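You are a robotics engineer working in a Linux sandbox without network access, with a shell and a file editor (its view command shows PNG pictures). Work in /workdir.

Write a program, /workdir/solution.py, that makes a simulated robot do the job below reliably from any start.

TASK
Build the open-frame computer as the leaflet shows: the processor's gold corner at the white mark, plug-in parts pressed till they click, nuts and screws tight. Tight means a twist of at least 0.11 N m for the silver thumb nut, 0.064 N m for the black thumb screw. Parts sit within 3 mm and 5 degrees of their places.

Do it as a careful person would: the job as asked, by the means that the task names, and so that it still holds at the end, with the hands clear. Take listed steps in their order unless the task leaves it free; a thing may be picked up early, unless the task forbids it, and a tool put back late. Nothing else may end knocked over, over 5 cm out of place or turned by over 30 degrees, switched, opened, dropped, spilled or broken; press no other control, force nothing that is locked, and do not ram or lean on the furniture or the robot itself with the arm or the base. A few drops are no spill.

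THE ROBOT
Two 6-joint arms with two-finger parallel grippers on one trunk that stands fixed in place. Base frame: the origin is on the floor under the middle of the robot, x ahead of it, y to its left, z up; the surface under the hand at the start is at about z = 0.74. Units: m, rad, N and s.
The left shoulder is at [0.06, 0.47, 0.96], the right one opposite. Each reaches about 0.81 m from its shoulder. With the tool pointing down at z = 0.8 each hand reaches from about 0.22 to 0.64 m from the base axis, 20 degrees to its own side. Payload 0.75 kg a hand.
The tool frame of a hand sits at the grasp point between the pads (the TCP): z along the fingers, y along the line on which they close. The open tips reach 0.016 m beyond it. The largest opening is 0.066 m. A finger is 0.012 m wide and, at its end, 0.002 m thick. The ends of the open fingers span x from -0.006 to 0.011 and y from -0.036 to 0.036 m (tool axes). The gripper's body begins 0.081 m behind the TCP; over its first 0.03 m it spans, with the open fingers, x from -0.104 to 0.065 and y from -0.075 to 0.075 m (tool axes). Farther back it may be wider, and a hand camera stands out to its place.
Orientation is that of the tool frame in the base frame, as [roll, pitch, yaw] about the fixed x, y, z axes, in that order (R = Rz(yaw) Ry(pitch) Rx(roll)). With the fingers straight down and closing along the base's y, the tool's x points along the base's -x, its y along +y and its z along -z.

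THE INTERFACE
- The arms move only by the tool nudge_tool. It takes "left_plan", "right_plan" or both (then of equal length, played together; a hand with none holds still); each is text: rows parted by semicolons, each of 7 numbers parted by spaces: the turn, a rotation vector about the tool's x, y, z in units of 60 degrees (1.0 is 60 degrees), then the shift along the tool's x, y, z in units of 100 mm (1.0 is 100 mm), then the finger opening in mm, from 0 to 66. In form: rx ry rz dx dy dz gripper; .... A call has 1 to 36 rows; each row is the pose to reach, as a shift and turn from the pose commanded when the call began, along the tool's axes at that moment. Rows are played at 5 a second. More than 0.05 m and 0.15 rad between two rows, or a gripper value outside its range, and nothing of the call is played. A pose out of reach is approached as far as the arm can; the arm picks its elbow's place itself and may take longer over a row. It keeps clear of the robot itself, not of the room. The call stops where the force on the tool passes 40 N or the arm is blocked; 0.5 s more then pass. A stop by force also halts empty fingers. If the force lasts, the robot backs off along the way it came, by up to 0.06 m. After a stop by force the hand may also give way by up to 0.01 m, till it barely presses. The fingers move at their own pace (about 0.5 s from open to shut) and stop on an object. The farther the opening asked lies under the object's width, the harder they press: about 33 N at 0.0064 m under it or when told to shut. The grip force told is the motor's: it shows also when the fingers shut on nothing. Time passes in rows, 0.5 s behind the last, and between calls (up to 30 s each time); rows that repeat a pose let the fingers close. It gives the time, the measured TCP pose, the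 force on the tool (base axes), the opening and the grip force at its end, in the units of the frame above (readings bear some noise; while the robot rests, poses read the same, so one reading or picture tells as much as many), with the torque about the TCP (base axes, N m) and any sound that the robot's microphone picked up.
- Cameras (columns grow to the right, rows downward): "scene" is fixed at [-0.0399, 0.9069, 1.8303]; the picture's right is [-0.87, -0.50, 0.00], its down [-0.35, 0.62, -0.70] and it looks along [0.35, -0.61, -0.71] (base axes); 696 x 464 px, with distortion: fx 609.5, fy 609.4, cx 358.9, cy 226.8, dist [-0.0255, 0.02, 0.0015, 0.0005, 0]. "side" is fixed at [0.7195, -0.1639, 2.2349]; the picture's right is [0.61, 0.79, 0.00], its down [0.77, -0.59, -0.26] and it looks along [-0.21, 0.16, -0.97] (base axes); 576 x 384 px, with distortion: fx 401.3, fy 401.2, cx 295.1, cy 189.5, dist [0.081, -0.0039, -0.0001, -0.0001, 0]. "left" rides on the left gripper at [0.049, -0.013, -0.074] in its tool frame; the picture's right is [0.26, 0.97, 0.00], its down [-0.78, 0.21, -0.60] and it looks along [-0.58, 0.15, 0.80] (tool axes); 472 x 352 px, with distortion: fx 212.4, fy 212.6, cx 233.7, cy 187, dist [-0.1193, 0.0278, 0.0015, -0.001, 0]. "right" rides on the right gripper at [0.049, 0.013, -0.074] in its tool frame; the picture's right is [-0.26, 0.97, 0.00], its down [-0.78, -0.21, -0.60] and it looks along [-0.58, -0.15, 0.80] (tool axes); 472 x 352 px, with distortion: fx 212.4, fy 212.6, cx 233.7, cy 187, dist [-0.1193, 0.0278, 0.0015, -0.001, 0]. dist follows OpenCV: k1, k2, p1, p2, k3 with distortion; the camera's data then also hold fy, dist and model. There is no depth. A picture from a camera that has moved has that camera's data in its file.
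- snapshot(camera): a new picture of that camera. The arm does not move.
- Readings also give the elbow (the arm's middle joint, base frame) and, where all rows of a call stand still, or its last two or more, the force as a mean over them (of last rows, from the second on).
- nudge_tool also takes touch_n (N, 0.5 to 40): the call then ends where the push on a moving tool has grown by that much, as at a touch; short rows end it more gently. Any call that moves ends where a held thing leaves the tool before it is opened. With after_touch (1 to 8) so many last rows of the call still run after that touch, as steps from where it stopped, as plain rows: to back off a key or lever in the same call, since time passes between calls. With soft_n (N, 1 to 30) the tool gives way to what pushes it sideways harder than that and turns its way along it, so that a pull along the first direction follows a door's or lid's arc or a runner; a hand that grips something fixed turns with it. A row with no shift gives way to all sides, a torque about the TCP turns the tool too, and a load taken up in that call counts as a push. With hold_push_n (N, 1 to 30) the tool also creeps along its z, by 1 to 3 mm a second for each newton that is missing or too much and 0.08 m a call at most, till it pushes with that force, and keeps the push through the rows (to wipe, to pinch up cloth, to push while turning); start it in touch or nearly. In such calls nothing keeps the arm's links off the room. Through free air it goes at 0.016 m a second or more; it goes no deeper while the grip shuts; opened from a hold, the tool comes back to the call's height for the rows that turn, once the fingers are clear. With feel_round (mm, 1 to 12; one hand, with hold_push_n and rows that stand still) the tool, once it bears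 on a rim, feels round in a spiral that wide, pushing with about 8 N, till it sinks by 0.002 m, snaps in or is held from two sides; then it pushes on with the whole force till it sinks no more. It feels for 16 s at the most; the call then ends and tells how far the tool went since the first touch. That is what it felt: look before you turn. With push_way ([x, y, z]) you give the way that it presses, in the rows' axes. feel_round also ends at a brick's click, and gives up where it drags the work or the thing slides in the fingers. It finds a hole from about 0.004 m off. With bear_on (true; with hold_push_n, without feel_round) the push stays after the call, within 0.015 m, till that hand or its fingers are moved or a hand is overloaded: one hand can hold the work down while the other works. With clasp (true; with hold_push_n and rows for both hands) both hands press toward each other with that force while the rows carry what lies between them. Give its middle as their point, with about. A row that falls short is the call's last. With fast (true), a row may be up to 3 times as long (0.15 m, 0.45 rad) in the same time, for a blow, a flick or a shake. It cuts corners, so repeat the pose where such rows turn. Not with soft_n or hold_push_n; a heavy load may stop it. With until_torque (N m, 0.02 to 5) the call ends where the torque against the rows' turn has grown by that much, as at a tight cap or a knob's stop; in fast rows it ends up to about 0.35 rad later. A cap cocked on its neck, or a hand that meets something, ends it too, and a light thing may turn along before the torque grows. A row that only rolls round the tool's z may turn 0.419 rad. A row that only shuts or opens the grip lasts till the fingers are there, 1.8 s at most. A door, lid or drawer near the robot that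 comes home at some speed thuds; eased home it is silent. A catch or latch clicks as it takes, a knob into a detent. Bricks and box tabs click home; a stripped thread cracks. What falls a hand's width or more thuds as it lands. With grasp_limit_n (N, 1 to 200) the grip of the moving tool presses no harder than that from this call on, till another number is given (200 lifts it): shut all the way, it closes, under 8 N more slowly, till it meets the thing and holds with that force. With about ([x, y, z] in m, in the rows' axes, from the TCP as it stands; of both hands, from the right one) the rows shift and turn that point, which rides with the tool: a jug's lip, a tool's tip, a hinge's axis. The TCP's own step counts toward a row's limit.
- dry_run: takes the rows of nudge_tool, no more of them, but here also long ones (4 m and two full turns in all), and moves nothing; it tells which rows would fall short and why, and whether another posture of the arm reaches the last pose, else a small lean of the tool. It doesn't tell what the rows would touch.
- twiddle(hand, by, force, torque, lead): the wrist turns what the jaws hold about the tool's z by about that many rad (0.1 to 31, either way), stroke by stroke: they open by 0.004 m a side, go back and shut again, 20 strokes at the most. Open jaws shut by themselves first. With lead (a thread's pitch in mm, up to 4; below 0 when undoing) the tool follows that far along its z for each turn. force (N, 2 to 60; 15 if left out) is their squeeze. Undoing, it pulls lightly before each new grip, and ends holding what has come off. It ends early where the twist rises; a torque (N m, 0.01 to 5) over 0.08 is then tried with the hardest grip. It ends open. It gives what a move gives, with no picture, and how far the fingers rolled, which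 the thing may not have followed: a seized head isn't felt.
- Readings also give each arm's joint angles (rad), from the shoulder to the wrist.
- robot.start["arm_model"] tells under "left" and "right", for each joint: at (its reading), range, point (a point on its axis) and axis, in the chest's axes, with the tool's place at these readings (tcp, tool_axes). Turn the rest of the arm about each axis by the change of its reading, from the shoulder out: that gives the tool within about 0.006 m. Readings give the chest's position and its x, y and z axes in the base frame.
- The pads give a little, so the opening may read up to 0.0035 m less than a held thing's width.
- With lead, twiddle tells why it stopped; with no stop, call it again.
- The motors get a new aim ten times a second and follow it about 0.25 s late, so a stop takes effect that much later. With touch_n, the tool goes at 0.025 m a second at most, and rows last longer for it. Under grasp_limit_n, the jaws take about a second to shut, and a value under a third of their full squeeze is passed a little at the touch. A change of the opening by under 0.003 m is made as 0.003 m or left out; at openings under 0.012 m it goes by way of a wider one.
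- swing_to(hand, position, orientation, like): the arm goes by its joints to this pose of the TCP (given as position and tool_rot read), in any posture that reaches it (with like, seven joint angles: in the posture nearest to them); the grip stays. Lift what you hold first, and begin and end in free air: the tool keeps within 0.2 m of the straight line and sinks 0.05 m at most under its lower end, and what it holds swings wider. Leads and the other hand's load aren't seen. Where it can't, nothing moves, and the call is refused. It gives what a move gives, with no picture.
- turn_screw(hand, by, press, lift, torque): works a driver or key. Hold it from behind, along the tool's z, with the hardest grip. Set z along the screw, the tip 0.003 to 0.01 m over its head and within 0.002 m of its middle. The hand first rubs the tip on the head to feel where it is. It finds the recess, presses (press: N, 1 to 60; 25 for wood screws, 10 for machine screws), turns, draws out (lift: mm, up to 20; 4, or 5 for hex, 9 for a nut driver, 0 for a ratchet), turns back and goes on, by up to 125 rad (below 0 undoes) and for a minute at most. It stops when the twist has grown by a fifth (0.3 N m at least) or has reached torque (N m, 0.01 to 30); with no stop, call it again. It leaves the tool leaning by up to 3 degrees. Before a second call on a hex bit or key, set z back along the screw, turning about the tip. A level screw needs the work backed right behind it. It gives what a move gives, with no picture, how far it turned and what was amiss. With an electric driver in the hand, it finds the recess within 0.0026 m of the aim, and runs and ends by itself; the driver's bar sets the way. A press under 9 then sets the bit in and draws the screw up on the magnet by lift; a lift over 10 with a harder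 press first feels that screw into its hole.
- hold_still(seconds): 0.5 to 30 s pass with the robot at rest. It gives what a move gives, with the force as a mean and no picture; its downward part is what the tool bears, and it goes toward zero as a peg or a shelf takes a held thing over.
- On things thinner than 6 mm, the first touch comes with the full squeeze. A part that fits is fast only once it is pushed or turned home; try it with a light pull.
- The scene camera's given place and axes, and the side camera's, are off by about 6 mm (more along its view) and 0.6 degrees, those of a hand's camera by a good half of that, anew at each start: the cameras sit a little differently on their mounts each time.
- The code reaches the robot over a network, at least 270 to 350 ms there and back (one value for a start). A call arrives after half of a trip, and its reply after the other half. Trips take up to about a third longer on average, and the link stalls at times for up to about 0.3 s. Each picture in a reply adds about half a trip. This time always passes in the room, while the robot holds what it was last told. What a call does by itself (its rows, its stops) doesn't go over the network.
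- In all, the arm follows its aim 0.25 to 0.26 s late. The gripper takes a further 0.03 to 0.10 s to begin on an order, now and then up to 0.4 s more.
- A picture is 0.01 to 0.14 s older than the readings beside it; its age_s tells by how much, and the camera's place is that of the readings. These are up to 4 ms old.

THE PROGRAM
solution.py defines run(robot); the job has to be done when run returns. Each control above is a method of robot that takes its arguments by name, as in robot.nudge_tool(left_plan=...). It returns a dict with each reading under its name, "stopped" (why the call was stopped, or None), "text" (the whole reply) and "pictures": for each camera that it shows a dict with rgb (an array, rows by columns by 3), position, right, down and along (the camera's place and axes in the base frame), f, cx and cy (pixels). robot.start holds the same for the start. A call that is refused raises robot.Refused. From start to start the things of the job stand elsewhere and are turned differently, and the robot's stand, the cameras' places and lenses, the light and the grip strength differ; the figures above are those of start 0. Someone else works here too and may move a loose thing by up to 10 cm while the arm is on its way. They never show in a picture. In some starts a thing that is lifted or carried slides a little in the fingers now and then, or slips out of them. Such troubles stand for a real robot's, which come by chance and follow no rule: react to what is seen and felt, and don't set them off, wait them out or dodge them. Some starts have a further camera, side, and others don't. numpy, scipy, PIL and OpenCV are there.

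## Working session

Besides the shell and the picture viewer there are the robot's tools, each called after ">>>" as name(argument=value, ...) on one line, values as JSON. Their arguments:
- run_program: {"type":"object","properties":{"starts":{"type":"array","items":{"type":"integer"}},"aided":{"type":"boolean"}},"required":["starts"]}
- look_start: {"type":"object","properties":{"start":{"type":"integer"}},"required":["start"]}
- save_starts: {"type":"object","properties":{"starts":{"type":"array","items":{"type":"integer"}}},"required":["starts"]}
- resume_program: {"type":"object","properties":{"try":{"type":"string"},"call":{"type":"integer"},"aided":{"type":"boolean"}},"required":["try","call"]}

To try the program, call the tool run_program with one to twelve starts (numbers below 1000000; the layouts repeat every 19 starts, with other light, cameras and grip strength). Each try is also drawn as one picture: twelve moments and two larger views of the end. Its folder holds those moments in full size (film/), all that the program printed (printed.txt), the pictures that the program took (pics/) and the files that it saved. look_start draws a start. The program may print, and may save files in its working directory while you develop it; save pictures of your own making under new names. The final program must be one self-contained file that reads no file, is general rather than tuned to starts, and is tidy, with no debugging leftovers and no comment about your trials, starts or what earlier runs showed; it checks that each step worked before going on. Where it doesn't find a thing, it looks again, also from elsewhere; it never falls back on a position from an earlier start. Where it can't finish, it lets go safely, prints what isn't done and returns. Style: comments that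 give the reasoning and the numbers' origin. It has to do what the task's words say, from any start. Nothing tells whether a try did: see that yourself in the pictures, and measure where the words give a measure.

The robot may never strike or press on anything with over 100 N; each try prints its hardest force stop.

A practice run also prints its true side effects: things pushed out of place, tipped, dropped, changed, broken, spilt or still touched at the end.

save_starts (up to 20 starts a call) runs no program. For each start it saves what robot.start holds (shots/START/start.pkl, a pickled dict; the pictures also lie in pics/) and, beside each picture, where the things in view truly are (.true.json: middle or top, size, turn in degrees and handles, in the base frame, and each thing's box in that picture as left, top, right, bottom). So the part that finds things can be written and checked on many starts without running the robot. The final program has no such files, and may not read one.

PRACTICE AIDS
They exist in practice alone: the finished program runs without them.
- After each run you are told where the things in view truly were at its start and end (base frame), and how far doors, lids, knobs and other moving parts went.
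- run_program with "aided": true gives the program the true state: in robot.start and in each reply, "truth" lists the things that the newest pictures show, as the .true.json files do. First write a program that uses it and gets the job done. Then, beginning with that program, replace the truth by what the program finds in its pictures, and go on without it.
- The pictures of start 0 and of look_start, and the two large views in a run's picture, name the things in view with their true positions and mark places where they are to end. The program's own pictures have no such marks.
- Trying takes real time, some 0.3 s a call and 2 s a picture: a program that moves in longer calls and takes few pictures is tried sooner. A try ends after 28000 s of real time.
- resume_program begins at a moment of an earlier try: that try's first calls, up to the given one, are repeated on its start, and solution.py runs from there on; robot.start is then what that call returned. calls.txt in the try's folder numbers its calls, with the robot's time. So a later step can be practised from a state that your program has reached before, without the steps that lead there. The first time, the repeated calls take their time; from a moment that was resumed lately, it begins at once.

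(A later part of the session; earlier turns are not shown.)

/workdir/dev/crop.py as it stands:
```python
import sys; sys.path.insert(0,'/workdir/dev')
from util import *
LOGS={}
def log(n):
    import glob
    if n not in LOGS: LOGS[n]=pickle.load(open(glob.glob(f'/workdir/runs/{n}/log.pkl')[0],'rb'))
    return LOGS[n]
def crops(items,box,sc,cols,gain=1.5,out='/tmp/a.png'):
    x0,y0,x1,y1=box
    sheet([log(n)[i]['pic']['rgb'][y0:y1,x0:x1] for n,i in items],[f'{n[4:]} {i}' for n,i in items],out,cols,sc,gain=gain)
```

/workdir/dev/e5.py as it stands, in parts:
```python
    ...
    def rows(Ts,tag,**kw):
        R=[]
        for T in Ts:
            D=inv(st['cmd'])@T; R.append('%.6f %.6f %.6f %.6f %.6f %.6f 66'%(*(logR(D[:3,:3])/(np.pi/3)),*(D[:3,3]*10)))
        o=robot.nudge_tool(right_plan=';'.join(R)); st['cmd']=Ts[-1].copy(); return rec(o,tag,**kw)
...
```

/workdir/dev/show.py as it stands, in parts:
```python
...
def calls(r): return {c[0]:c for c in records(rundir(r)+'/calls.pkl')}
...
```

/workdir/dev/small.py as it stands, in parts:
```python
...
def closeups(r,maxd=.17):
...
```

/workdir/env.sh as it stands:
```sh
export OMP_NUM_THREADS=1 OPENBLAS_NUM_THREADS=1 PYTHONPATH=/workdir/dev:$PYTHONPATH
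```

```bash
cd /workdir; for s in 6 2; do echo == $s; cut -c1-190 runs/018_start$s/log.txt | grep -v "settle\|fits\|looked\|open computer" | awk '!(/truth black thumb/ && /0.74[0-9]\]/)' | uniq | sed -n '4,62p' ; done
```

```text
== 6
19 82 seek fan 1 0.672 0.624 0 [0.222 0.19 0.796] [0.226 0.152 0.962]
21 92 seek fan 2 0.651 0.565 1 [0.611 0.376 0.79] [0.007 -0.007 1]
23 101 seek fan 3 0.67 0.595 2 [0.617 0.375 0.789] [0.097 0.111 0.989]
24 110 MARK surveyed
24 110 LEG graphics card right 6.68 False [-0.077 -0.007 -0.997] [0.057 0.031 -0.998] [0.397 -0.559 0.816] [0 -1 0] False
26 119 confirm graphics card 0.333 397
37 142 shut 1.9 1.5
40 148 swing [[0.8 -13.5] [0.6 -20] [0.8 -13.5] [0.4 -40.3] [0.4 -54.3] [-0 -78]]
40 148 lifted 1.7 [-26.7 0 9.6 0 -13.5 -0]
40 148    truth graphics card 148 [0.504 -0.28 0.89] -178 87 [0.789 0.99]
40 148 LEG graphics card right 4.76 False [0.016 -0.002 -1] [-0.158 -0.061 -0.986] [0.35 -0.542 0.816] [0 -1 0] True
52 173 confirm graphics card 0.19 288
52 173    truth graphics card 173 [0.316 -0.465 0.839] -90 87 [0.739 0.939]
53 175 MARK down graphics card
53 175 LEG graphics card right 1.38 True [0.273 -0.838 -0.473] [0.005 0.5 -0.866] [0.452 -0.023 0.759] [0.002 -0 1] True
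55 182 confirm graphics card 0.00668 360
55 182    truth graphics card 182 [0.324 -0.471 0.839] -90 87 [0.739 0.939]
55 182 FAILED Trouble('the graphics card is not where it was')
57 186 seek graphics card 1 0.525 0.484 0 [0.443 -0.447 0.857] [0.46 -0.846 0.269]
59 191 seek graphics card 2 0.557 0.199 0 [0.412 -0.475 0.76] [-0.998 -0.02 0.064]
61 198 seek graphics card 3 0.605 0.21 1 [0.412 -0.474 0.761] [-0.998 -0.028 0.053]
61 198 LEG graphics card right 8.29 False [-0.519 -0.276 -0.809] [0.058 0.03 -0.998] [0.413 -0.539 0.816] [0 -1 0] False
63 211 confirm graphics card 0.448 562
64 214    truth graphics card 214 [0.408 -0.473 0.762] 32 88 [0.739 0.785]
64 214 FAILED Trouble('something is in the way of the hand')
68 219 MARK graphics card
68 219 real 564
74 235 small [0.283 0.02] [0.263 -0.343 0.753] [-0.999 -0.003 -0.044] [0.996 -0.081 -0.044] [0.276 -0.346 0.753] -96 90
74 235 FAILED Trouble('no way to take the screw to its place')
83 258 small [0.215 0.083] [0.263 -0.349 0.753] [-1 0 0.014] [0.988 -0.153 0.014] [0.276 -0.346 0.753] -96 90
83 258 FAILED Trouble('no way to take the screw to its place')
87 270 MARK screw 1
87 270 real 639
93 283 small [0.322 0.014] [0.263 -0.342 0.753] [-1 0.001 0.006] [0.995 -0.095 0.006] [0.275 -0.345 0.753] -97 90
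93 283 FAILED Trouble('no way to take the screw to its place')
102 307 small [0.306 0.051] [0.264 -0.343 0.752] [-0.999 -0.004 -0.032] [0.996 -0.085 -0.032] [0.275 -0.346 0.753] -97 90
102 307 FAILED Trouble('no way to take the screw to its place')
106 318 MARK screw 2
106 318 real 710
== 2
16 69 seek fan 1 0.613 0.558 1 [0.603 0.3 0.788] [0.01 -0.042 0.999]
18 80 seek fan 2 0.666 0.629 2 [0.606 0.302 0.791] [0.027 0.054 0.998]
20 91 seek fan 3 0.647 0.541 3 [0.602 0.297 0.792] [-0.021 0.109 0.994]
21 99 MARK surveyed
21 99 LEG graphics card right 7.03 False [-0.044 -0.032 -0.999] [0.04 0.052 -0.998] [0.673 -0.416 0.816] [0 -1 0] False
23 106 confirm graphics card 0.31 391
37 133 shut 1.8 1.5
40 139 swing [[0.6 -36.5] [0.7 -37.8] [0.4 -55.4] [0.4 -62.1] [0.2 -92.6] [0.3 -77.6]]
40 139 lifted 1.8 [-69.4 -0 -13 0 -37.8 0]
40 139    truth graphics card 139 [0.532 -0.327 0.908] 173 90 [0.817 0.999]
40 139    truth graphics card 139 [0.531 -0.327 0.908] 173 90 [0.817 0.999]
40 139 LEG graphics card right 4.54 False [-0.005 -0.009 -1] [0.436 -0.352 -0.829] [0.692 -0.323 0.816] [0 -1 0] True
43 151    truth graphics card 151 [0.63 -0.34 0.843] -94 91 [0.745 0.94]
44 152 MARK down graphics card
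44 152 FAILED Trouble('something is in the way of the hand')
```

```bash
cd /workdir; for s in 23 17; do echo == $s; cut -c1-190 runs/018_start$s/log.txt | grep -v "settle\|fits\|looked\|open computer" | awk '!(/truth black thumb/ && /0.74[0-9]\]/)' | uniq | sed -n '/MARK graphics/,$p' | head -50 ; done
```

```text
== 23
75 212 MARK graphics card
75 212 real 529
81 229 small [0.367 0.002] [0.24 -0.41 0.746] [-1 0.005 -0.012] [0.521 0.854 -0.012] [0.247 -0.402 0.747] 149 90
81 229 FAILED Trouble('no way to take the screw to its place')
90 251 small [0.394 0.014] [0.24 -0.411 0.746] [-0.999 -0.001 -0.041] [0.525 0.85 -0.041] [0.247 -0.401 0.747] 149 90
90 251 FAILED Trouble('no way to take the screw to its place')
94 261 MARK screw 1
94 261 real 592
100 273 small [0.341 0.056] [0.239 -0.41 0.746] [-1 -0.002 -0.021] [0.521 0.853 -0.021] [0.247 -0.401 0.747] 149 90
100 273 FAILED Trouble('no way to take the screw to its place')
109 295 small [0.37 0.068] [0.24 -0.411 0.747] [-0.999 0 -0.045] [0.525 0.85 -0.045] [0.247 -0.401 0.747] 149 90
109 295 FAILED Trouble('no way to take the screw to its place')
113 305 MARK screw 2
113 305 real 652
== 17
73 210 MARK graphics card
73 210 real 558
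79 225 small [-0.154 -0.177] [0.216 -0.367 0.753] [-1 0 0] [-0.743 0.669 0] [0.207 -0.36 0.753] -132 90
79 225 FAILED Trouble('no way to take the screw to its place')
88 252 small [-0.156 -0.181] [0.215 -0.367 0.753] [-1 0 0] [-0.743 0.669 0] [0.207 -0.36 0.753] -132 90
88 252 FAILED Trouble('no way to take the screw to its place')
92 263 MARK screw 1
92 263 real 629
98 279 small [-0.159 -0.184] [0.216 -0.367 0.753] [-1 0 0] [-0.743 0.669 0] [0.207 -0.36 0.753] -132 90
98 279 FAILED Trouble('no way to take the screw to its place')
107 306 small [-0.156 -0.173] [0.215 -0.367 0.753] [-1 0 0] [-0.743 0.669 0] [0.207 -0.359 0.753] -132 90
107 306 FAILED Trouble('no way to take the screw to its place')
111 317 MARK screw 2
111 317 real 700
```

```bash
cd /workdir; cat dev/show.py dev/logs.py; sed -n '/lifted 1.9/,/FAILED/p' runs/018_start15/log.txt | head -24 | cut -c1-200; echo; sed -n '/lifted 1.7/,/FAILED/p' runs/018_start6/log.txt | head -30| cut -c1-200; echo;  sed -n '/lifted 1.8/,/FAILED/p' runs/018_start2/log.txt | head -30| cut -c1-200
```

```text
"""show.py RUN n,n,n [names] [half] : pictures of a run with the fitted models"""
from replay import *
from mock import Mock
import os
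S=build.load('z'); _c=os.getcwd(); os.chdir('/tmp'); exec(open('/workdir/dev/wrap.py').read(),S.__dict__); os.chdir(_c)
import replay; replay.S=S
def records(f):
    with open(f,'rb') as h:
        while True:
            try: yield pickle.load(h)
            except EOFError: return
def rundir(r): return r if os.path.isdir(r) else glob.glob(f'/workdir/runs/*{r.split("_")[0]}_start{r.split("_")[1]}')[0]
def views(r): return {v['n']:v for v in records(rundir(r)+'/views.pkl')}
def calls(r): return {c[0]:c for c in records(rundir(r)+'/calls.pkl')}
def bench(r,rec,cls=None):
    B=(cls or getattr(S,'Builder',S.Handler))(Mock(int(rundir(r).split('start')[-1].split('_')[0])%19)); S.restore_state(B,rec['state']); return B,B.arms[rec['side']=='right']
def zoomed(v,p,names,half=.05,size=380):
    px,d=v.project(np.array(p)); r=half*v.f/d; sc=size/2/r; k=4 if sc>3 else 2
    im=overlay(v,names,k) if names else cv2.resize((255*(v.rgb/255.)**(1/1.4)).astype(np.uint8),None,fx=k,fy=k,interpolation=cv2.INTER_CUBIC); c=(px+.5)*k
    return np.ascontiguousarray(cv2.warpAffine(im,np.array([[sc/k,0,size/2-c[0]*sc/k],[0,sc/k,size/2-c[1]*sc/k]]),(size,size))[::-1,::-1])
def grid(ims,cols=4):
    ims=list(ims)
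    while len(ims)%cols and len(ims)>cols: ims.append(ims[0]*0)
    save(np.vstack([np.hstack(ims[i:i+cols]) for i in range(0,len(ims),cols)]))
def label(im,t): cv2.putText(im,str(t),(4,16),0,.55,(255,255,0),1); return im
def truths(r,name):
    for n,c in calls(r).items():
        for t in c[3].get('truth') or []:
            if name in t['name']: yield n,t['centre'],t['yaw'],t['tilt']
if __name__=='__main__':
    ims=[]; names=sys.argv[2].split(','); half=float(sys.argv[3])/1000
    for spec in sys.argv[1].split('+'):
        r,ns=spec.split(':'); V=views(r)
        for n in (min(V,key=lambda k:abs(k-int(x))) for x in ns.split(",")):
            B,arm=bench(r,V[n]); B.link.robot.snapshot=lambda camera:{'pictures':{camera:V[n]['pic']}}
            th=[B.things[k] for k in names]; v=B.refresh(B.glance(arm,*[t for t in th if t.found]))
            nm=[k for k in names if k in v.scene] if len(sys.argv)<5 else []
            ims.append(label(zoomed(v,S.apply(th[0].T,th[0].part.shape.centre),nm,half) if half else np.ascontiguousarray(overlay(v,nm or [arm.side+' fingers'],1)[::-1,::-1][40:-40,40:-40]),f'{r} {n}'))
    grid(ims,4 if half else 3)
from replay import *
def folder(n): return glob.glob(f'/workdir/runs/011_start{n}')[0] if n==3 or n>=10 else f'/workdir/runs/010_start{n}'
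def load(n):
    B=S.Finder(Fake(n)); L=pickle.load(open(folder(n)+'/log.pkl','rb')); return B,L
def step(B,l):
    arm=B.arms[l['side']=='right']; o=B.arms[l['side']=='left']
    arm.take(reply(l)); return B.view(arm,l['pic'])
def err(A,B_,shape=None):
    c=np.zeros(3) if shape is None else shape.centre
    return np.r_[(S.apply(A,c)-S.apply(B_,c))*1e3,np.degrees(S.norm(S.turn_of(A[:3,:3]@B_[:3,:3].T)))]
def state(n,f="st"):
    B,L=load(n); V={l['side'][0]+l['tag']:step(B,l) for l in L}
    st,fd=pickle.load(open(f"/tmp/{f}{n}.pkl",'rb')); B.belief.restore(st)
    for k in fd: B.things[k].found=True
    return B,V
def zoom(v,p,names,half=.09,size=300):
    px,d=v.project(np.array(p)); r=half*v.f/d; sc=size/2/r
    im=overlay(v,names,3); c=(px+.5)*3
    M=np.array([[sc/3,0,size/2-c[0]*sc/3],[0,sc/3,size/2-c[1]*sc/3]])
    return cv2.warpAffine(im,M,(size,size),flags=cv2.INTER_AREA)[::-1,::-1]
28 103 lifted 1.9 [-76.7 0 -16.7 -0 -42.1 -0]
28 103    truth graphics card 103 [0.522 -0.248 0.894] 173 88 [0.795 0.993]
28 103    truth graphics card 103 [0.522 -0.248 0.894] 173 88 [0.795 0.993]
28 103 LEG graphics card right 5.66 False [0.01 -0.004 -1] [0.461 -0.416 -0.784] [0.683 -0.357 0.816] [0 -1 0] True
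32 116 fits [[0.1 17.5]]
32 116 settle [-2.1 -1.7 -4.5] [-0.094 0.702 -0.23]
37 124 confirm graphics card 0.09 208
37 124    truth graphics card 124 [0.604 -0.37 0.786] 133 119 [0.74 0.832]
37 124    truth graphics card 124 [0.604 -0.37 0.786] 133 119 [0.74 0.832]
38 126 MARK down graphics card
38 126 FAILED Trouble('the graphics card is not where it was')
61 201 lifted 1.9 [-38.9 0 -9.3 0 -20.7 -0]
61 201    truth graphics card 201 [0.576 -0.326 0.902] 136 89 [0.808 0.996]
61 201    truth graphics card 201 [0.576 -0.326 0.902] 136 89 [0.808 0.996]
61 201 LEG graphics card right 5.78 False [0.019 -0.002 -1] [0.349 0.222 -0.91] [0.501 -0.563 0.816] [0 -1 0] True
65 212 fits [[0.6 225.5]]
65 212 settle [-3.2 0.4 -1.8] [0.157 0.354 0.079]
70 221 confirm graphics card 0.479 286
70 221    truth graphics card 221 [0.489 -0.508 0.836] 33 90 [0.74 0.933]
70 221    truth graphics card 221 [0.489 -0.508 0.836] 33 90 [0.74 0.933]
71 223 MARK down graphics card
71 223 LEG graphics card right 2.25 True [0.404 -0.674 -0.618] [0.005 0.609 -0.793] [0.495 0.027 0.759] [0.002 0 1] True
73 230 confirm graphics card 0.482 578
75 234 fits [[0.5 490.2]]

40 148 lifted 1.7 [-26.7 0 9.6 0 -13.5 -0]
40 148    truth graphics card 148 [0.504 -0.28 0.89] -178 87 [0.789 0.99]
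40 148    truth graphics card 148 [0.504 -0.28 0.89] -178 87 [0.789 0.99]
40 148 LEG graphics card right 4.76 False [0.016 -0.002 -1] [-0.158 -0.061 -0.986] [0.35 -0.542 0.816] [0 -1 0] True
44 158 fits [[0.3 256.9]]
44 158 settle [-2.3 0.1 -6.9] [-0.3 1.6 0.3]
45 162 settle [-2.3 -2.8 -5.9] [-0.239 0.797 -0.424]
47 164 fits [[0.4 298.7]]
47 164 settle [-2 -3.8 -5.2] [-0.571 0.938 -0.636]
52 173 confirm graphics card 0.19 288
52 173    truth graphics card 173 [0.316 -0.465 0.839] -90 87 [0.739 0.939]
52 173    truth graphics card 173 [0.316 -0.465 0.839] -90 87 [0.739 0.939]
53 175 MARK down graphics card
53 175 LEG graphics card right 1.38 True [0.273 -0.838 -0.473] [0.005 0.5 -0.866] [0.452 -0.023 0.759] [0.002 -0 1] True
55 182 confirm graphics card 0.00668 360
55 182    truth graphics card 182 [0.324 -0.471 0.839] -90 87 [0.739 0.939]
55 182    truth graphics card 182 [0.324 -0.471 0.839] -90 87 [0.739 0.939]
55 182 FAILED Trouble('the graphics card is not where it was')

40 139 lifted 1.8 [-69.4 -0 -13 0 -37.8 0]
40 139    truth graphics card 139 [0.532 -0.327 0.908] 173 90 [0.817 0.999]
40 139    truth graphics card 139 [0.531 -0.327 0.908] 173 90 [0.817 0.999]
40 139 LEG graphics card right 4.54 False [-0.005 -0.009 -1] [0.436 -0.352 -0.829] [0.692 -0.323 0.816] [0 -1 0] True
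43 151    truth graphics card 151 [0.63 -0.34 0.843] -94 91 [0.745 0.94]
44 152 MARK down graphics card
44 152 FAILED Trouble('something is in the way of the hand')
```

```bash
cd /workdir; . ./env.sh; cd dev; python3 show.py 18_15:27,30,32,37+18_6:39,42,47,52+18_2:39,42,43,43 "graphics card" 150; cp /tmp/a.png /tmp/b.png; ls ../runs/018_start6 ../runs/018_start6/film
```

```text
../runs/018_start6:
calls.pkl
calls.txt
film
film.png
log.txt
pics
printed.txt
solution.py
views.pkl

../runs/018_start6/film:
00_0s.png
01_17s.png
02_52s.png
03_82s.png
04_110s.png
05_126s.png
06_155s.png
07_173s.png
08_211s.png
09_242s.png
10_290s.png
11_318s.png
```

View /tmp/b.png

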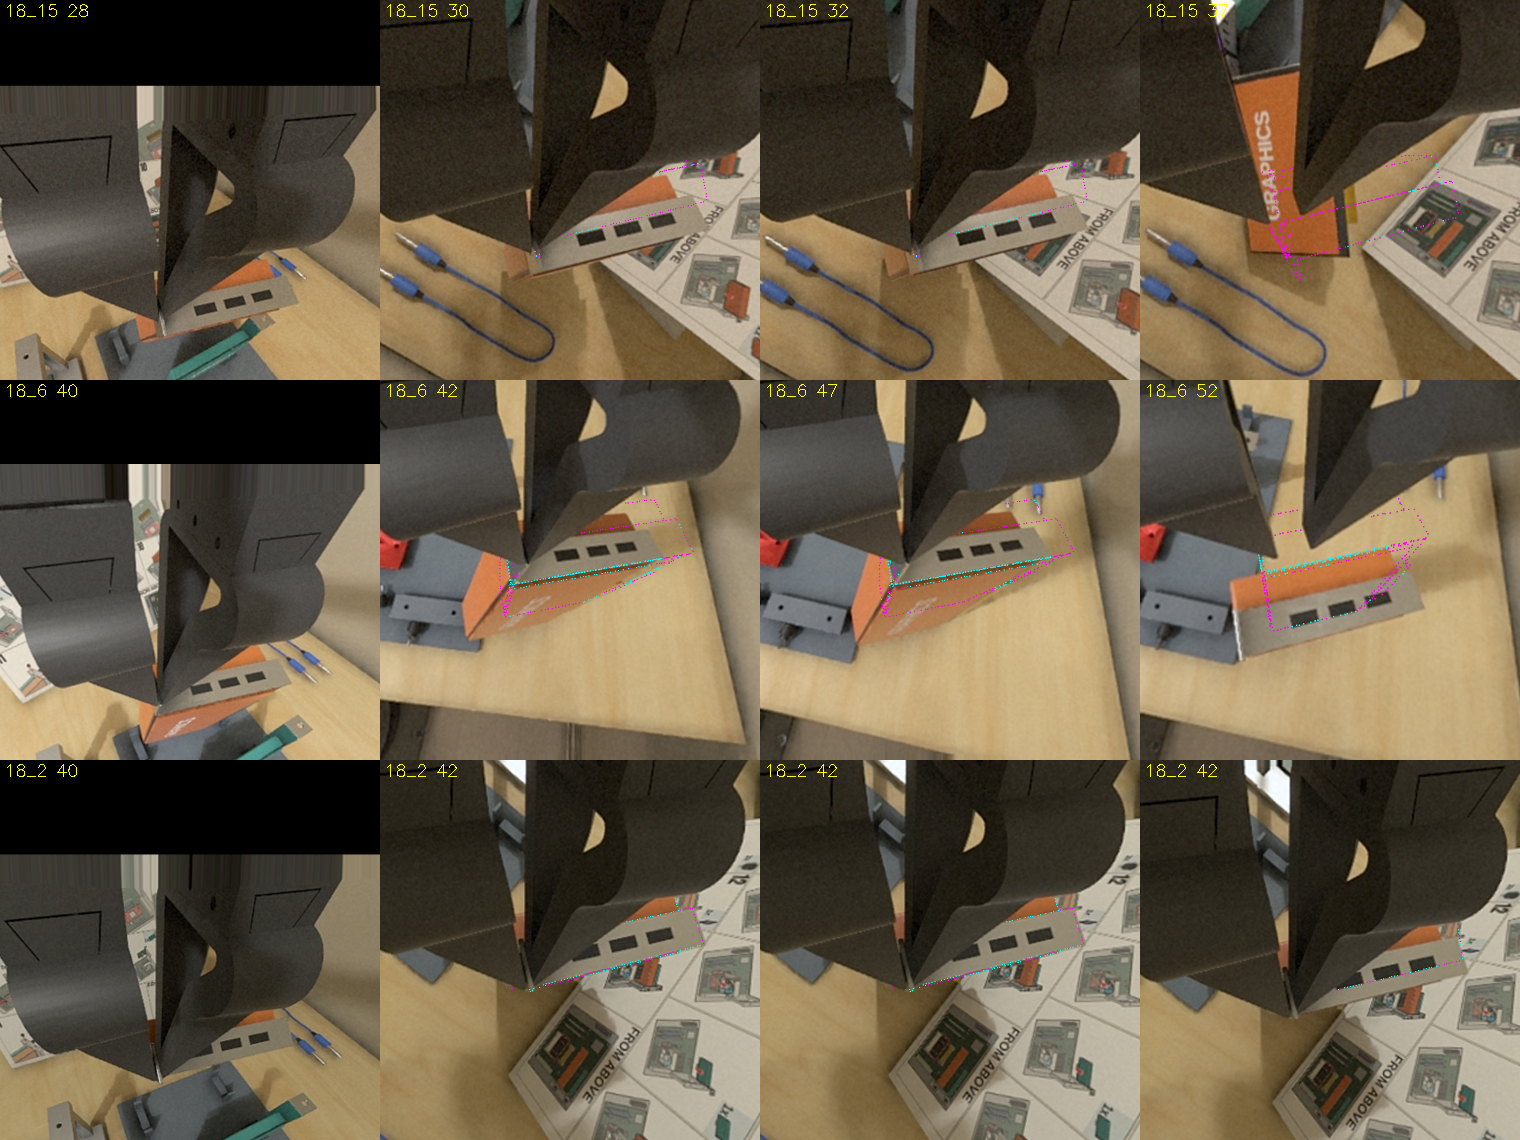

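```bash
cd /workdir; . ./env.sh; cd dev; cat > /tmp/t.py <<'E'
from show import *
for r,a,b in (('18_5',125,135),('18_8',155,164),('18_8',168,173),('18_9',136,143),('18_15',211,219)):
    C=calls(r); print(r)
    for n in range(a,b):
        if n in C and C[n][1]=='nudge_tool':
            kw,rep=C[n][2],C[n][3]; rows=kw['right_plan'].split(';') if 'right_plan' in kw else []
            print(n,len(rows),np.round(np.array(rows[-1].split(),float),2) if rows else '',np.round(np.array(rep['right_position'])*1e3,1),round(rep['right_joint angles'][-1],2),rep['right_width'],rep['right_grasp_force'],rep['right_contact_force'],rep['right_wrist_torque'],(rep['stopped'] or '')[:20])
print(C[216][3]['text'])
E
PYTHONPATH=. python3 /tmp/t.py
```

```text
Traceback (most recent call last):
  File "/tmp/t.py", line 1, in <module>
    from show import *
  File "/workdir/dev/show.py", line 2, in <module>
    from replay import *
  File "/workdir/dev/replay.py", line 2, in <module>
    import build,numpy as np,cv2
ModuleNotFoundError: No module named 'cv2'
```

```bash
cd /workdir; cat env.sh; . ./env.sh; cd dev; cp /tmp/t.py t9.py; python3 t9.py
```

```text
export OMP_NUM_THREADS=1 OPENBLAS_NUM_THREADS=1 PYTHONPATH=/workdir/dev:$PYTHONPATH
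18_5
126 1 [ 0.  -0.  -0.   0.   0.   0.   9.4] [ 356.5 -156.2  794.2] -2.9 0.0166 22.3 [2.0, 2.0, -0.4] [-0.12, 0.05, 0.02] 
127 16 [0.   0.   5.54 0.   0.   0.   9.4 ] [ 355.4 -155.5  793.7] 2.88 0.0166 22.2 [-0.9, -1.0, -2.8] [0.01, 0.0, 0.11] 
128 1 [-0.    0.   -0.01  0.01 -0.    0.    9.4 ] [ 355.5 -155.5  793.6] 2.89 0.0166 22.0 [1.1, 2.7, 0.0] [-0.01, 0.07, -0.03] 
129 16 [-0.   -0.   -5.53 -0.   -0.   -0.   29.4 ] [ 355.8 -156.5  793.7] -2.9 0.0296 0.2 [0.2, 0.4, -1.7] [0.0, -0.11, 0.01] 
131 1 [-0.  -0.  -0.  -0.   0.   0.   9.4] [ 355.9 -156.8  793.8] -2.9 0.0164 23.0 [0.5, -0.8, 0.4] [0.06, 0.01, 0.05] 
132 16 [0.   0.   5.54 0.   0.   0.   9.4 ] [ 348.7 -149.1  793.8] 1.93 0.0101 0.5 [-1.5, -1.7, -0.4] [0.1, -0.01, -0.11] stopped in row 14 (r
133 1 [-0.03  0.01 -0.    0.03  0.06 -0.11  9.4 ] [ 349.6 -147.4  797.8] 1.92 0.0099 0.1 [1.9, 2.5, -4.9] [-0.12, 0.05, -0.07] 
134 13 [-0.  -0.  -4.6 -0.  -0.  -0.  29.4] [ 351.5 -147.7  800.8] -2.88 0.0291 0.0 [-2.5, -2.0, -1.8] [-0.05, 0.05, -0.1] 
18_8
155 1 [-0.   -0.   -0.01  0.   -0.   -0.    9.4 ] [355.1 -55.  793.9] 2.89 0.0162 25.2 [-1.1, -0.6, -0.2] [-0.09, 0.0, -0.06] 
156 16 [-0.   -0.   -5.53 -0.   -0.   -0.   29.4 ] [355.9 -54.8 794.7] -2.89 0.0294 0.0 [2.9, 4.6, -2.3] [-0.08, 0.05, -0.02] 
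158 7 [ 0.    0.    0.01 -0.01  0.01  0.01 29.4 ] [354.7 -57.  792.8] -2.9 0.0294 0.1 [1.5, 2.5, -2.7] [-0.07, 0.04, 0.17] 
160 1 [-0.  -0.   0.  -0.  -0.  -0.   9.4] [354.9 -56.9 793. ] -2.9 0.0168 27.5 [2.0, 3.7, 0.1] [-0.12, -0.02, -0.06] 
161 16 [0.   0.   5.53 0.   0.   0.   9.4 ] [354.1 -46.6 796.2] 2.89 0.0078 0.1 [0.5, 0.6, -0.3] [0.01, -0.01, -0.11] stopped in row 16 (r
162 1 [-0.01  0.03 -0.    0.08  0.01 -0.15  9.4 ] [354.5 -46.3 799.5] 2.89 0.0078 0.0 [-0.4, -0.1, -4.5] [0.08, 0.08, 0.03] 
163 16 [-0.   -0.   -5.53 -0.   -0.   -0.   29.4 ] [355.9 -44.6 802.3] -2.89 0.0288 0.1 [1.3, 0.0, -4.0] [0.02, -0.03, -0.12] 
18_8
169 7 [-0.    0.   -0.   -0.    0.    0.01 29.4 ] [354.  -58.3 793.7] -2.91 0.0288 0.1 [2.9, 4.8, -1.4] [-0.06, -0.01, -0.03] 
170 1 [ 0.   0.  -0.   0.   0.  -0.   9.4] [354.9 -59.1 793.7] -2.92 0.0168 23.3 [3.5, 3.7, -0.6] [-0.12, -0.05, -0.05] 
171 16 [0.   0.   5.55 0.   0.   0.   9.4 ] [363.7 -68.5 793.4] -1.08 0.0102 0.5 [0.1, -0.2, 1.6] [0.06, 0.01, -0.08] stopped in row 6 (ri
172 1 [ 0.03 -0.02 -0.   -0.05 -0.07 -0.14  9.4 ] [364.4 -67.8 796.2] -1.09 0.0099 0.1 [-0.5, 0.0, -5.3] [-0.07, 0.1, -0.07] 
18_9
136 1 [-0.    0.   -0.02  0.   -0.    0.    9.4 ] [356.6 -57.3 792.5] 2.89 0.0164 21.0 [2.3, 3.5, 0.4] [-0.07, 0.18, -0.05] 
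137 16 [-0.   -0.   -5.53 -0.   -0.   -0.   29.4 ] [357.6 -56.5 793. ] -2.9 0.0294 0.1 [1.1, 2.2, -2.9] [0.12, -0.02, -0.11] 
139 1 [ 0.   0.   0.   0.  -0.   0.   9.4] [357.9 -56.7 793.2] -2.9 0.0166 21.8 [5.6, 7.0, 0.1] [-0.14, 0.16, -0.15] 
140 16 [0.   0.   5.54 0.   0.   0.   9.4 ] [354.6 -45.4 795.6] 2.78 0.0097 0.0 [3.8, 5.2, -0.5] [-0.11, 0.01, -0.09] stopped in row 16 (r
141 1 [-0.01  0.03  0.    0.07  0.03 -0.15  9.4 ] [355.4 -44.5 799. ] 2.78 0.0097 0.1 [0.8, 0.6, -4.8] [0.1, -0.06, 0.01] 
142 15 [-0.   -0.   -5.42 -0.   -0.   -0.   29.4 ] [357.3 -42.  803.1] -2.89 0.0298 0.1 [5.3, 7.5, -3.5] [0.06, 0.03, -0.12] 
18_15
212 7 [-0.    0.    0.01 -0.01  0.03  0.02 26.  ] [498.4 -83.9 893.5] -2.9 0.0256 0.1 [4.1, 4.3, -1.3] [-0.12, 0.04, 0.13] 
214 7 [ 0.    0.   -0.   -0.02 -0.    0.02 26.  ] [498.1 -84.4 889.7] -2.9 0.0256 0.0 [12.0, 10.8, 0.1] [-0.05, 0.1, -0.04] 
215 1 [-0. -0.  0.  0.  0.  0.  6.] [496.  -81.  889.8] -2.9 0.0126 23.5 [13.7, 12.5, 1.3] [-0.08, 0.08, 0.02] 
216 16 [0.   0.   5.53 0.   0.   0.   6.  ] [487.9 -77.9 889.3] 0.97 0.0056 0.2 [7.6, 6.5, 2.0] [-0.08, 0.0, -0.03] stopped in row 12 (r
217 1 [-0.03 -0.02 -0.   -0.04  0.06 -0.18  6.  ] [487.9 -77.2 892.3] 0.97 0.0056 0.7 [-0.9, -0.3, -5.6] [0.11, -0.04, 0.07] 
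218 11 [-0.  -0.  -3.7 -0.  -0.  -0.  26. ] [490.6 -74.5 899.7] -2.89 0.0266 0.0 [3.7, 4.6, -2.6] [0.06, -0.07, -0.09] 
t: 552.5
left_position: [0.3044, 0.4685, 1.1229]
left_tool_rot: [3.133, 0.293, 3.138]
left_contact_force: [0.1, -0.2, 0.5]
left_wrist_torque: [-0.03, 0.0, -0.01]
left_width: 0.066
left_grasp_force: 0.0
left_joint angles: [0.016, -0.548, 0.0, 1.895, -0.012, 1.503, 0.012]
left_elbow: [-0.046, 0.4718, 1.2471]
right_position: [0.4879, -0.0779, 0.8893]
right_tool_rot: [3.016, 0.077, 2.903]
right_contact_force: [7.6, 6.5, 2.0]
right_wrist_torque: [-0.08, 0.0, -0.03]
right_width: 0.0056
right_grasp_force: 0.2
right_joint angles: [0.74, 0.787, 0.0, 0.927, 0.007, 1.281, 0.972]
right_elbow: [0.2479, -0.2991, 1.1299]
right joints allow a turn about the tool's z of: [2.094, -4.014]
chest position: [0.0, 0.0, 0.9598]
chest axes: [[1.0, 0.0, 0.0], [0.0, 1.0, 0.0], [0.0, 0.0, 1.0]]
stopped in row 12 (right hand): the held thing left the tool; the commanded pose is now the measured one
```

```bash
cd /workdir; . ./env.sh; cd dev; cat small.py; cat fitm.py | head -100; cat tie.py
```

```text
"""close views of nuts and screws, with the truth"""
from show import *
def closeups(r,maxd=.17):
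    C=calls(r); out=[]
    for n,rec in views(r).items():
        if n not in C or C[n][1]!='snapshot': continue
        B,arm=bench(r,rec); v=B.view(arm,rec['pic'])
        for t in C[n][3].get('truth') or []:
            if 'thumb' in t['name']:
                px,d=v.project(np.array(t['centre']))
                if d<maxd and v.inside(px): out.append((n,B,v,t,d))
    return out
if __name__=='__main__':
    ims=[]
    for spec in sys.argv[1].split('+'):
        r,ns=spec.split(':'); ns=[int(x) for x in ns.split(',')]
        for n,B,v,t,d in closeups(r):
            if n in ns and sys.argv[2] in t['name']: ims.append(label(zoomed(v,t['centre'],[],.022,250),f"{r} {n} t{t['tilt']} {d*1e3:.0f}"))
    grid(ims,6)
import sys,re,time; sys.path.insert(0,'/workdir/dev')
from crop import log,save,sheet
import build,numpy as np,cv2,pickle
S=build.load('d'); np.set_printoptions(precision=2,suppress=True,linewidth=170)
class PM:
    def __init__(s,name):
        s.name=name; t=open(f'/workdir/dev/m/{name}.txt').read()
        s.parts=re.split(r'~(-?\d+\.?\d*)',t); s.p=np.array([float(x) for x in s.parts[1::2]]); s.p0=s.p.copy(); s.shape=S.Shape(s.solids(s.p))
    def text(s,p,fmt='%r',sd=None):
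        o=list(s.parts); o[1::2]=[fmt%float(x)+('?' if sd is not None and sd[i]>.5 else '') for i,x in enumerate(p)]; return ''.join(o)
    def solids(s,p,**kw):
        t=s.text(p); body,_,defs=t.partition('#'); env=dict(S.__dict__); env.update(W=66.); env.update(kw); exec(defs.strip(),env); return eval(body,env)
    def dverts(s,**kw):
        V=lambda p: np.vstack([a for a,_ in s.solids(p,**kw)])*1e-3
        v0=V(s.p); return np.stack([(V(s.p+np.eye(len(s.p))[i]*.01)-v0)/.01 for i in range(len(s.p))],-1)
    def store(s): open(f'/workdir/dev/m/{s.name}.txt','w').write(s.text(s.p,'~%.1f'))
def overlay(v,names=None,sc=2,gam=1.4,fits=None):
    im=(255*(v.rgb/255.)**(1/gam)).astype(np.uint8); im=cv2.resize(im,None,fx=sc,fy=sc,interpolation=cv2.INTER_CUBIC)
    for n in names or v.scene:
        e=S.Edges(v,n,v.scene[n][1],.5,3000)
        if e.count==0: continue
        t,su=e.targets(np.zeros(e.count),1.)
        for p,ok in zip(e.pixels,su/e.weight):
            x,y=((p+.5)*sc-.5).round().astype(int); im[y:y+2,x:x+2]=(0,255,255) if ok>.25 else (255,0,255)
    return im
def around(v,name,im,sc,size):
    sh,T=v.scene[name]; c=(v.project(S.apply(T,sh.centre))[0]*sc).astype(int); h=size//2
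    im=np.pad(im,((size,size),(size,size),(0,0))); c=np.clip(c,0,np.array(im.shape[1::-1])-2*size)+size
    return im[c[1]-h:c[1]+h,c[0]-h:c[0]+h]
def bundle(pm,views,name,rounds=(1,1,.7,.5,.5),sd=2.,cov=None,shape_kw=None,quiet=False):
    cov=S.spread(5,3) if cov is None else cov
    groups={}
    for i,v in enumerate(views): groups.setdefault(getattr(v,'group',i),[]).append(v)
    for step in rounds:
        n=len(pm.p); H=np.eye(n)/sd**2; g=(pm.p0-pm.p)/sd**2; back=[]; q=[]; dV=pm.dverts(); cache={}
        def shape(v):
            if not shape_kw: return pm.shape
            k=str(shape_kw(v))
            if k not in cache: cache[k]=S.Shape(pm.solids(pm.p,**shape_kw(v)))
            return cache[k]
        for G in groups.values():
            T=G[0].scene[name][1]; T0=getattr(G[0],'T0',T); A=np.linalg.inv(cov); b=-A@S.change(T0,T); B=np.zeros((6,n))
            for v in G:
                sh=shape(v); v.scene[name]=(sh,T); e=S.Edges(v,name,T,step,1500)
                if e.count<8: continue
                t,w=e.targets(np.zeros(e.count),2.2*step); v.q=w.sum()/e.weight.sum(); q.append(v.q); w=w/1.6**2
                en=sh.edge_ends[e.index]; a=sh.edge_share[e.index][:,None,None]
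                Js=np.einsum('nd,ndp->np',e.pull@T[:3,:3],dV[en[:,0]]*(1-a)+dV[en[:,1]]*a)
                A=A+(e.J.T*w)@e.J; B+=(e.J.T*w)@Js; b=b+(e.J.T*w)@t; H+=(Js.T*w)@Js; g+=(Js.T*w)@t
            Ai=np.linalg.inv(A); H-=B.T@Ai@B; g-=B.T@Ai@b; back.append((Ai,B,b))
        dp=np.linalg.solve(H,g); pm.p=pm.p+dp; pm.shape=S.Shape(pm.solids(pm.p)); cache={}
        for G,k in zip(groups.values(),back):
            T=S.changed(G[0].scene[name][1],k[0]@(k[2]-k[1]@dp))
            for v in G: v.scene[name]=(shape(v),T)
        print('s',step,'q %.3f'%np.mean(q),'dp %.2f'%np.abs(dp).max(),end=' | ')
    print()
    if not quiet: print(pm.text(pm.p,'%.1f',np.sqrt(np.diag(np.linalg.inv(H)))))
def XN(side):
    sg=-1 if side=='left' else 1
    return S.pose(S.Rotation.from_matrix(np.c_[[-.2553*sg,.9668,0],[-.776,-.2052*sg,-.5966],[-.577,-.152*sg,.8024]]).as_matrix(),[.0487,.0127*sg,-.0737])
TABLE=S.Shape(S.box('wood',(210,950),(-800,800),(700,740)))
FING=PM('finger'); HS={}
def hand_shape(w):
    w=int(round(w*1000))
    if w not in HS: HS[w]=S.Shape(FING.solids(FING.p,W=w))
    return HS[w]
XC={}
def xcal(n,side):
    if (n,side) not in XC:
        cov=S.lever(-XN(side)[:3,3])@S.spread(3.,.3)@S.lever(-XN(side)[:3,3]).T; R=[]
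        for l in [l for l in log(n) if l['side']==side and l['w']>.06][:6]:
            v=S.View(l['pic']); v.T=XN(side); v.scene={'hand':(hand_shape(l['w']),np.eye(4))}
            S.SHINY[0]=False; f=S.Fit(v,'hand',np.eye(4),cov); S.SHINY[0]=True; R.append(S.change(np.eye(4),f.T))
        XC[n,side]=S.inv(S.changed(np.eye(4),np.median(R,0)))@XN(side)
    return XC[n,side]
def mkview(n,i):
    l=log(n)[i]; v=S.View(l['pic']); v.T=l['T']@xcal(n,l['side']); v.l=l; v.id=(n,i)
    v.scene={'table':(TABLE,np.eye(4)),'hand':(hand_shape(l['w']),l['T'])}
    return v
def wide_fit(v,name,sh,T,cov,tries=6):
    v.scene[name]=(sh,T); best=None; rng=np.random.default_rng(0)
    for k in range(tries):
        T1=T if k==0 else S.changed(T,np.linalg.cholesky(cov)@rng.normal(size=6))
        f=S.Fit(v,name,T1,cov)
        if best is None or f.quality>best.quality: best=f
    v.scene[name]=(sh,best.T); v.T0=T; v.q=best.quality; return best
def camcov(v,T,s=4,a=2.5):
    A=S.lever(T[:3,3]-v.l['T'][:3,3]); return A@S.spread(s,a)@A.T
def truths(n,name):
    out={}
    for l in log(n):
        for t in (l['truth'] if isinstance(l['truth'],list) else (l['truth'] or {}).get('things',[])):
            if t['name']==name: out[tuple(np.round(t['centre'],2))]=t
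    return list(out.values())
def crops_of(V,name,sc=3,size=520,cols=4,out='/tmp/a.png'):
    sheet([around(v,name,overlay(v,[name],sc),sc,size) for v in V],['%s %d %.2f'%(v.id[0][9:],v.id[1],getattr(v,'q',0)) for v in V],out,cols,1)
"""refit a part's model and its pose on a base from views in which the base gives the camera's pose"""
from show import *
import fitm
fitm.S=S
def tied(specs,name,base,local,shape,hide=()):
    out=[]
    for spec in specs.split('+'):
        r,ns=spec.split(':'); V=views(r)
        for n in map(int,ns.split(',')):
            B,arm=bench(r,V[n]); B.link.robot.snapshot=lambda camera:{'pictures':{camera:V[n]['pic']}}
            th=B.things[name]; 
            if th.arm: th.arm.held=None; th.arm=None
            B.put_on(th,B.things[base],local,S.spread(1,1))
            v=B.glance(arm,*[t for t in B.things.values() if t.arm])
            for k in range(2): B.belief.loosen(arm.rest,S.spread(1,.4)); q=B.track(B.things[base],v).quality
            B.refresh(v); W=S.inv(B.things[base].T)
            v.T=W@v.T; v.scene={k:(s,W@T) for k,(s,T) in v.scene.items() if k!=name and k not in hide}; v.scene['it']=(shape,local); v.T0=local; v.group=r; v.id=(' '*9+r,n); v.bq=q
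            out.append(v)
    return out
def report(V):
    for g in sorted({v.group for v in V}):
        v=[v for v in V if v.group==g][0]; T=v.scene['it'][1]; print(g,T[:3,3]*1e3,S.turn_of(T[:3,:3]@v.T0[:3,:3].T)/S.DEG,[round(v.q,2) for v in V if v.group==g])
```

```bash
cd /workdir; . ./env.sh; cd dev; cat > t9.py <<'E'
from small import *
import pickle
out=[]
for r in [os.path.basename(d)[1:].replace('_start','_') for d in sorted(glob.glob('/workdir/runs/01[78]_*'))]:
    try: cu=closeups(r,.15)
    except Exception as e: print(r,'err',repr(e)[:80]); continue
    L=[(n,t['name'][-3:],t['tilt'],round(t['centre'][2],3)) for n,B,v,t,d in cu if t['centre'][2]<.76 and not any(a.held for a in B.arms)]
    print(r,' '.join(f'{n}{k[0]}{t}' for n,k,t,z in L))
E
python3 t9.py
```

```text
17_0 33r90 33r90 35r90 37r90 37r90 39r90 39r90 41r90 41r90 43r90 43r90 45r90 45r90 48r90 48r90 52r90 52r90 54r90 56r90 56r90
17_1 67n0 69n0 69n0 71n0 71n0
17_10 69n0 69n90 69r0 69r91 71n90 71r0 71r91 73n0 73r0 73r91 75n90 75r0 75r91 77n0 77n90 77r0 77r91 80n0 80n90 80r0 80r91 120r91 122n0 122n90 122r91 124r91
17_16 54n0 56n0 56n0 58n0 58n0 58r90
17_4 22n0 24n0 26n14 36n0 38n0 38n14 38r90 40n0 42n0 42n14 44n0 44n14 46n0 46n14 48n0 48n14 91n14 91r90 93n14 93r90 93r90 95n14 95r90 97n14 97r90 97r90 99n14 99r90 99r90 101n14 101r90 101r90 103n14 103r90 103r90
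17_7 22n0 24n0 26n0 26n90 62n0 62n90 64n0 64n90 64r90 66n0 68n0 68n90 68r90 70n0 70n90 70r90 72n0 72n90 72r90 122n90 122r91 124n90 124r91 126n90 126r91 128n90 128r91 130n90 130r91 130r90 133n90 133r91 133r90
18_11 
18_15 49r90 115r90 117r90 119r90 121r90 123r90 126r90 126r90 222n0 222n0 222r90 224n0 224r90 226n0 226n0 226r90 232n0 232n0 232r90 234n0 234r90 236n0 236r90 241n0 241r90 243n0 243r90 245n0 245r90
18_17 75r90 75r90 77r90 77r90 79r90 79r90 84r90 84r90 86r90 86r90 88n12 88r90 88r90 94r90 94r90 96r90 96r90 98r90 98r90 103n12 103r90 103r90 105r90 105r90 107n12 107r90 107r90
18_18 137n90
18_19 20n48 20n0 22n48 22n0 24n0 56n48 56n0 58n48 58n0 60n0 62n48 62n0 62r90 64n48 64n0 64r90 64r90 66n48 66n0 158n47 160n47 162n47 164n47 166n47 168n47 170n47 172n47
18_2 
18_23 77r90 77r90 79r90 81n14 81r90 81r90 86n14 86r90 86r90 88r90 90n14 90r90 90r90 96n14 96r90 96r90 98r90 100n14 100r90 100r90 105n14 105r90 105r90 107r90 109n14 109r90 109r90
18_35 
18_5 20n0 22n0 24n90 24n0 52n0 52r90 54n90 54n0 54r90 54r90 56n0 58n90 58n0 58r90 58r90 60n90 60n0 60r90 60r90 62n90 62n0 62r90 62r90 145n90 147n90 149n90 151n90 153n90 155n90 157n90
18_6 55r90 70n0 70r90 70r90 72r90 72r90 74n0 74r90 74r90 79n0 79r90 79r90 81n0 81r90 81r90 83r90 83r90 89n0 89r90 89r90 91r90 91r90 93n0 93r90 93r90 98n0 98r90 98r90 100n0 100r90 100r90 102r90 102r90
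18_8 23n90 25n90 27n90 27n0 57n90 57n0 57r90 59n0 59r90 61n90 61n0 61r90 61r90 63n90 63n0 63r90 63r90 65n90 65n0 65r90 65r90 67n90 67n0 67r90 67r90 74n90 74n0 74r89 74r90 76n90 76n0 76r89 78n90 78n0 80n0 80r89 82n90 82n0 82r89 84n90 84n0 84r89 86n90 86n0 86r89 192n90 192r89 194n90 194r89 194r90 196n90 201n90 203n90 203r89 205n90
18_9 20n90 22n90 24n0 53n90 53n0 53r90 53r90 55n0 55r90 57n90 57n0 57r90 57r90 59n0 59r90 59r90 61n90 61n0 61r90 61r90 63n90 63n0 63r90 160n90 160r90 162n90 164n90 170n90 170r90 172n90 174n90 179n90 179r90 181n90 183n90
```

```bash
cd /workdir; . ./env.sh; cd dev; python3 small.py 18_19:20,22,160,164,166+18_8:23,25,27,192,194+18_9:20,22,164,170+18_5:145,147,149,153+17_4:93,95,97,99 nut; cp /tmp/a.png /tmp/b.png; python3 small.py 18_15:115,117,119,222,224,226+18_17:75,77,79+18_23:77,79,81+18_6:70,72,74+17_10:71,73 screw
```

```text
(no output)
```

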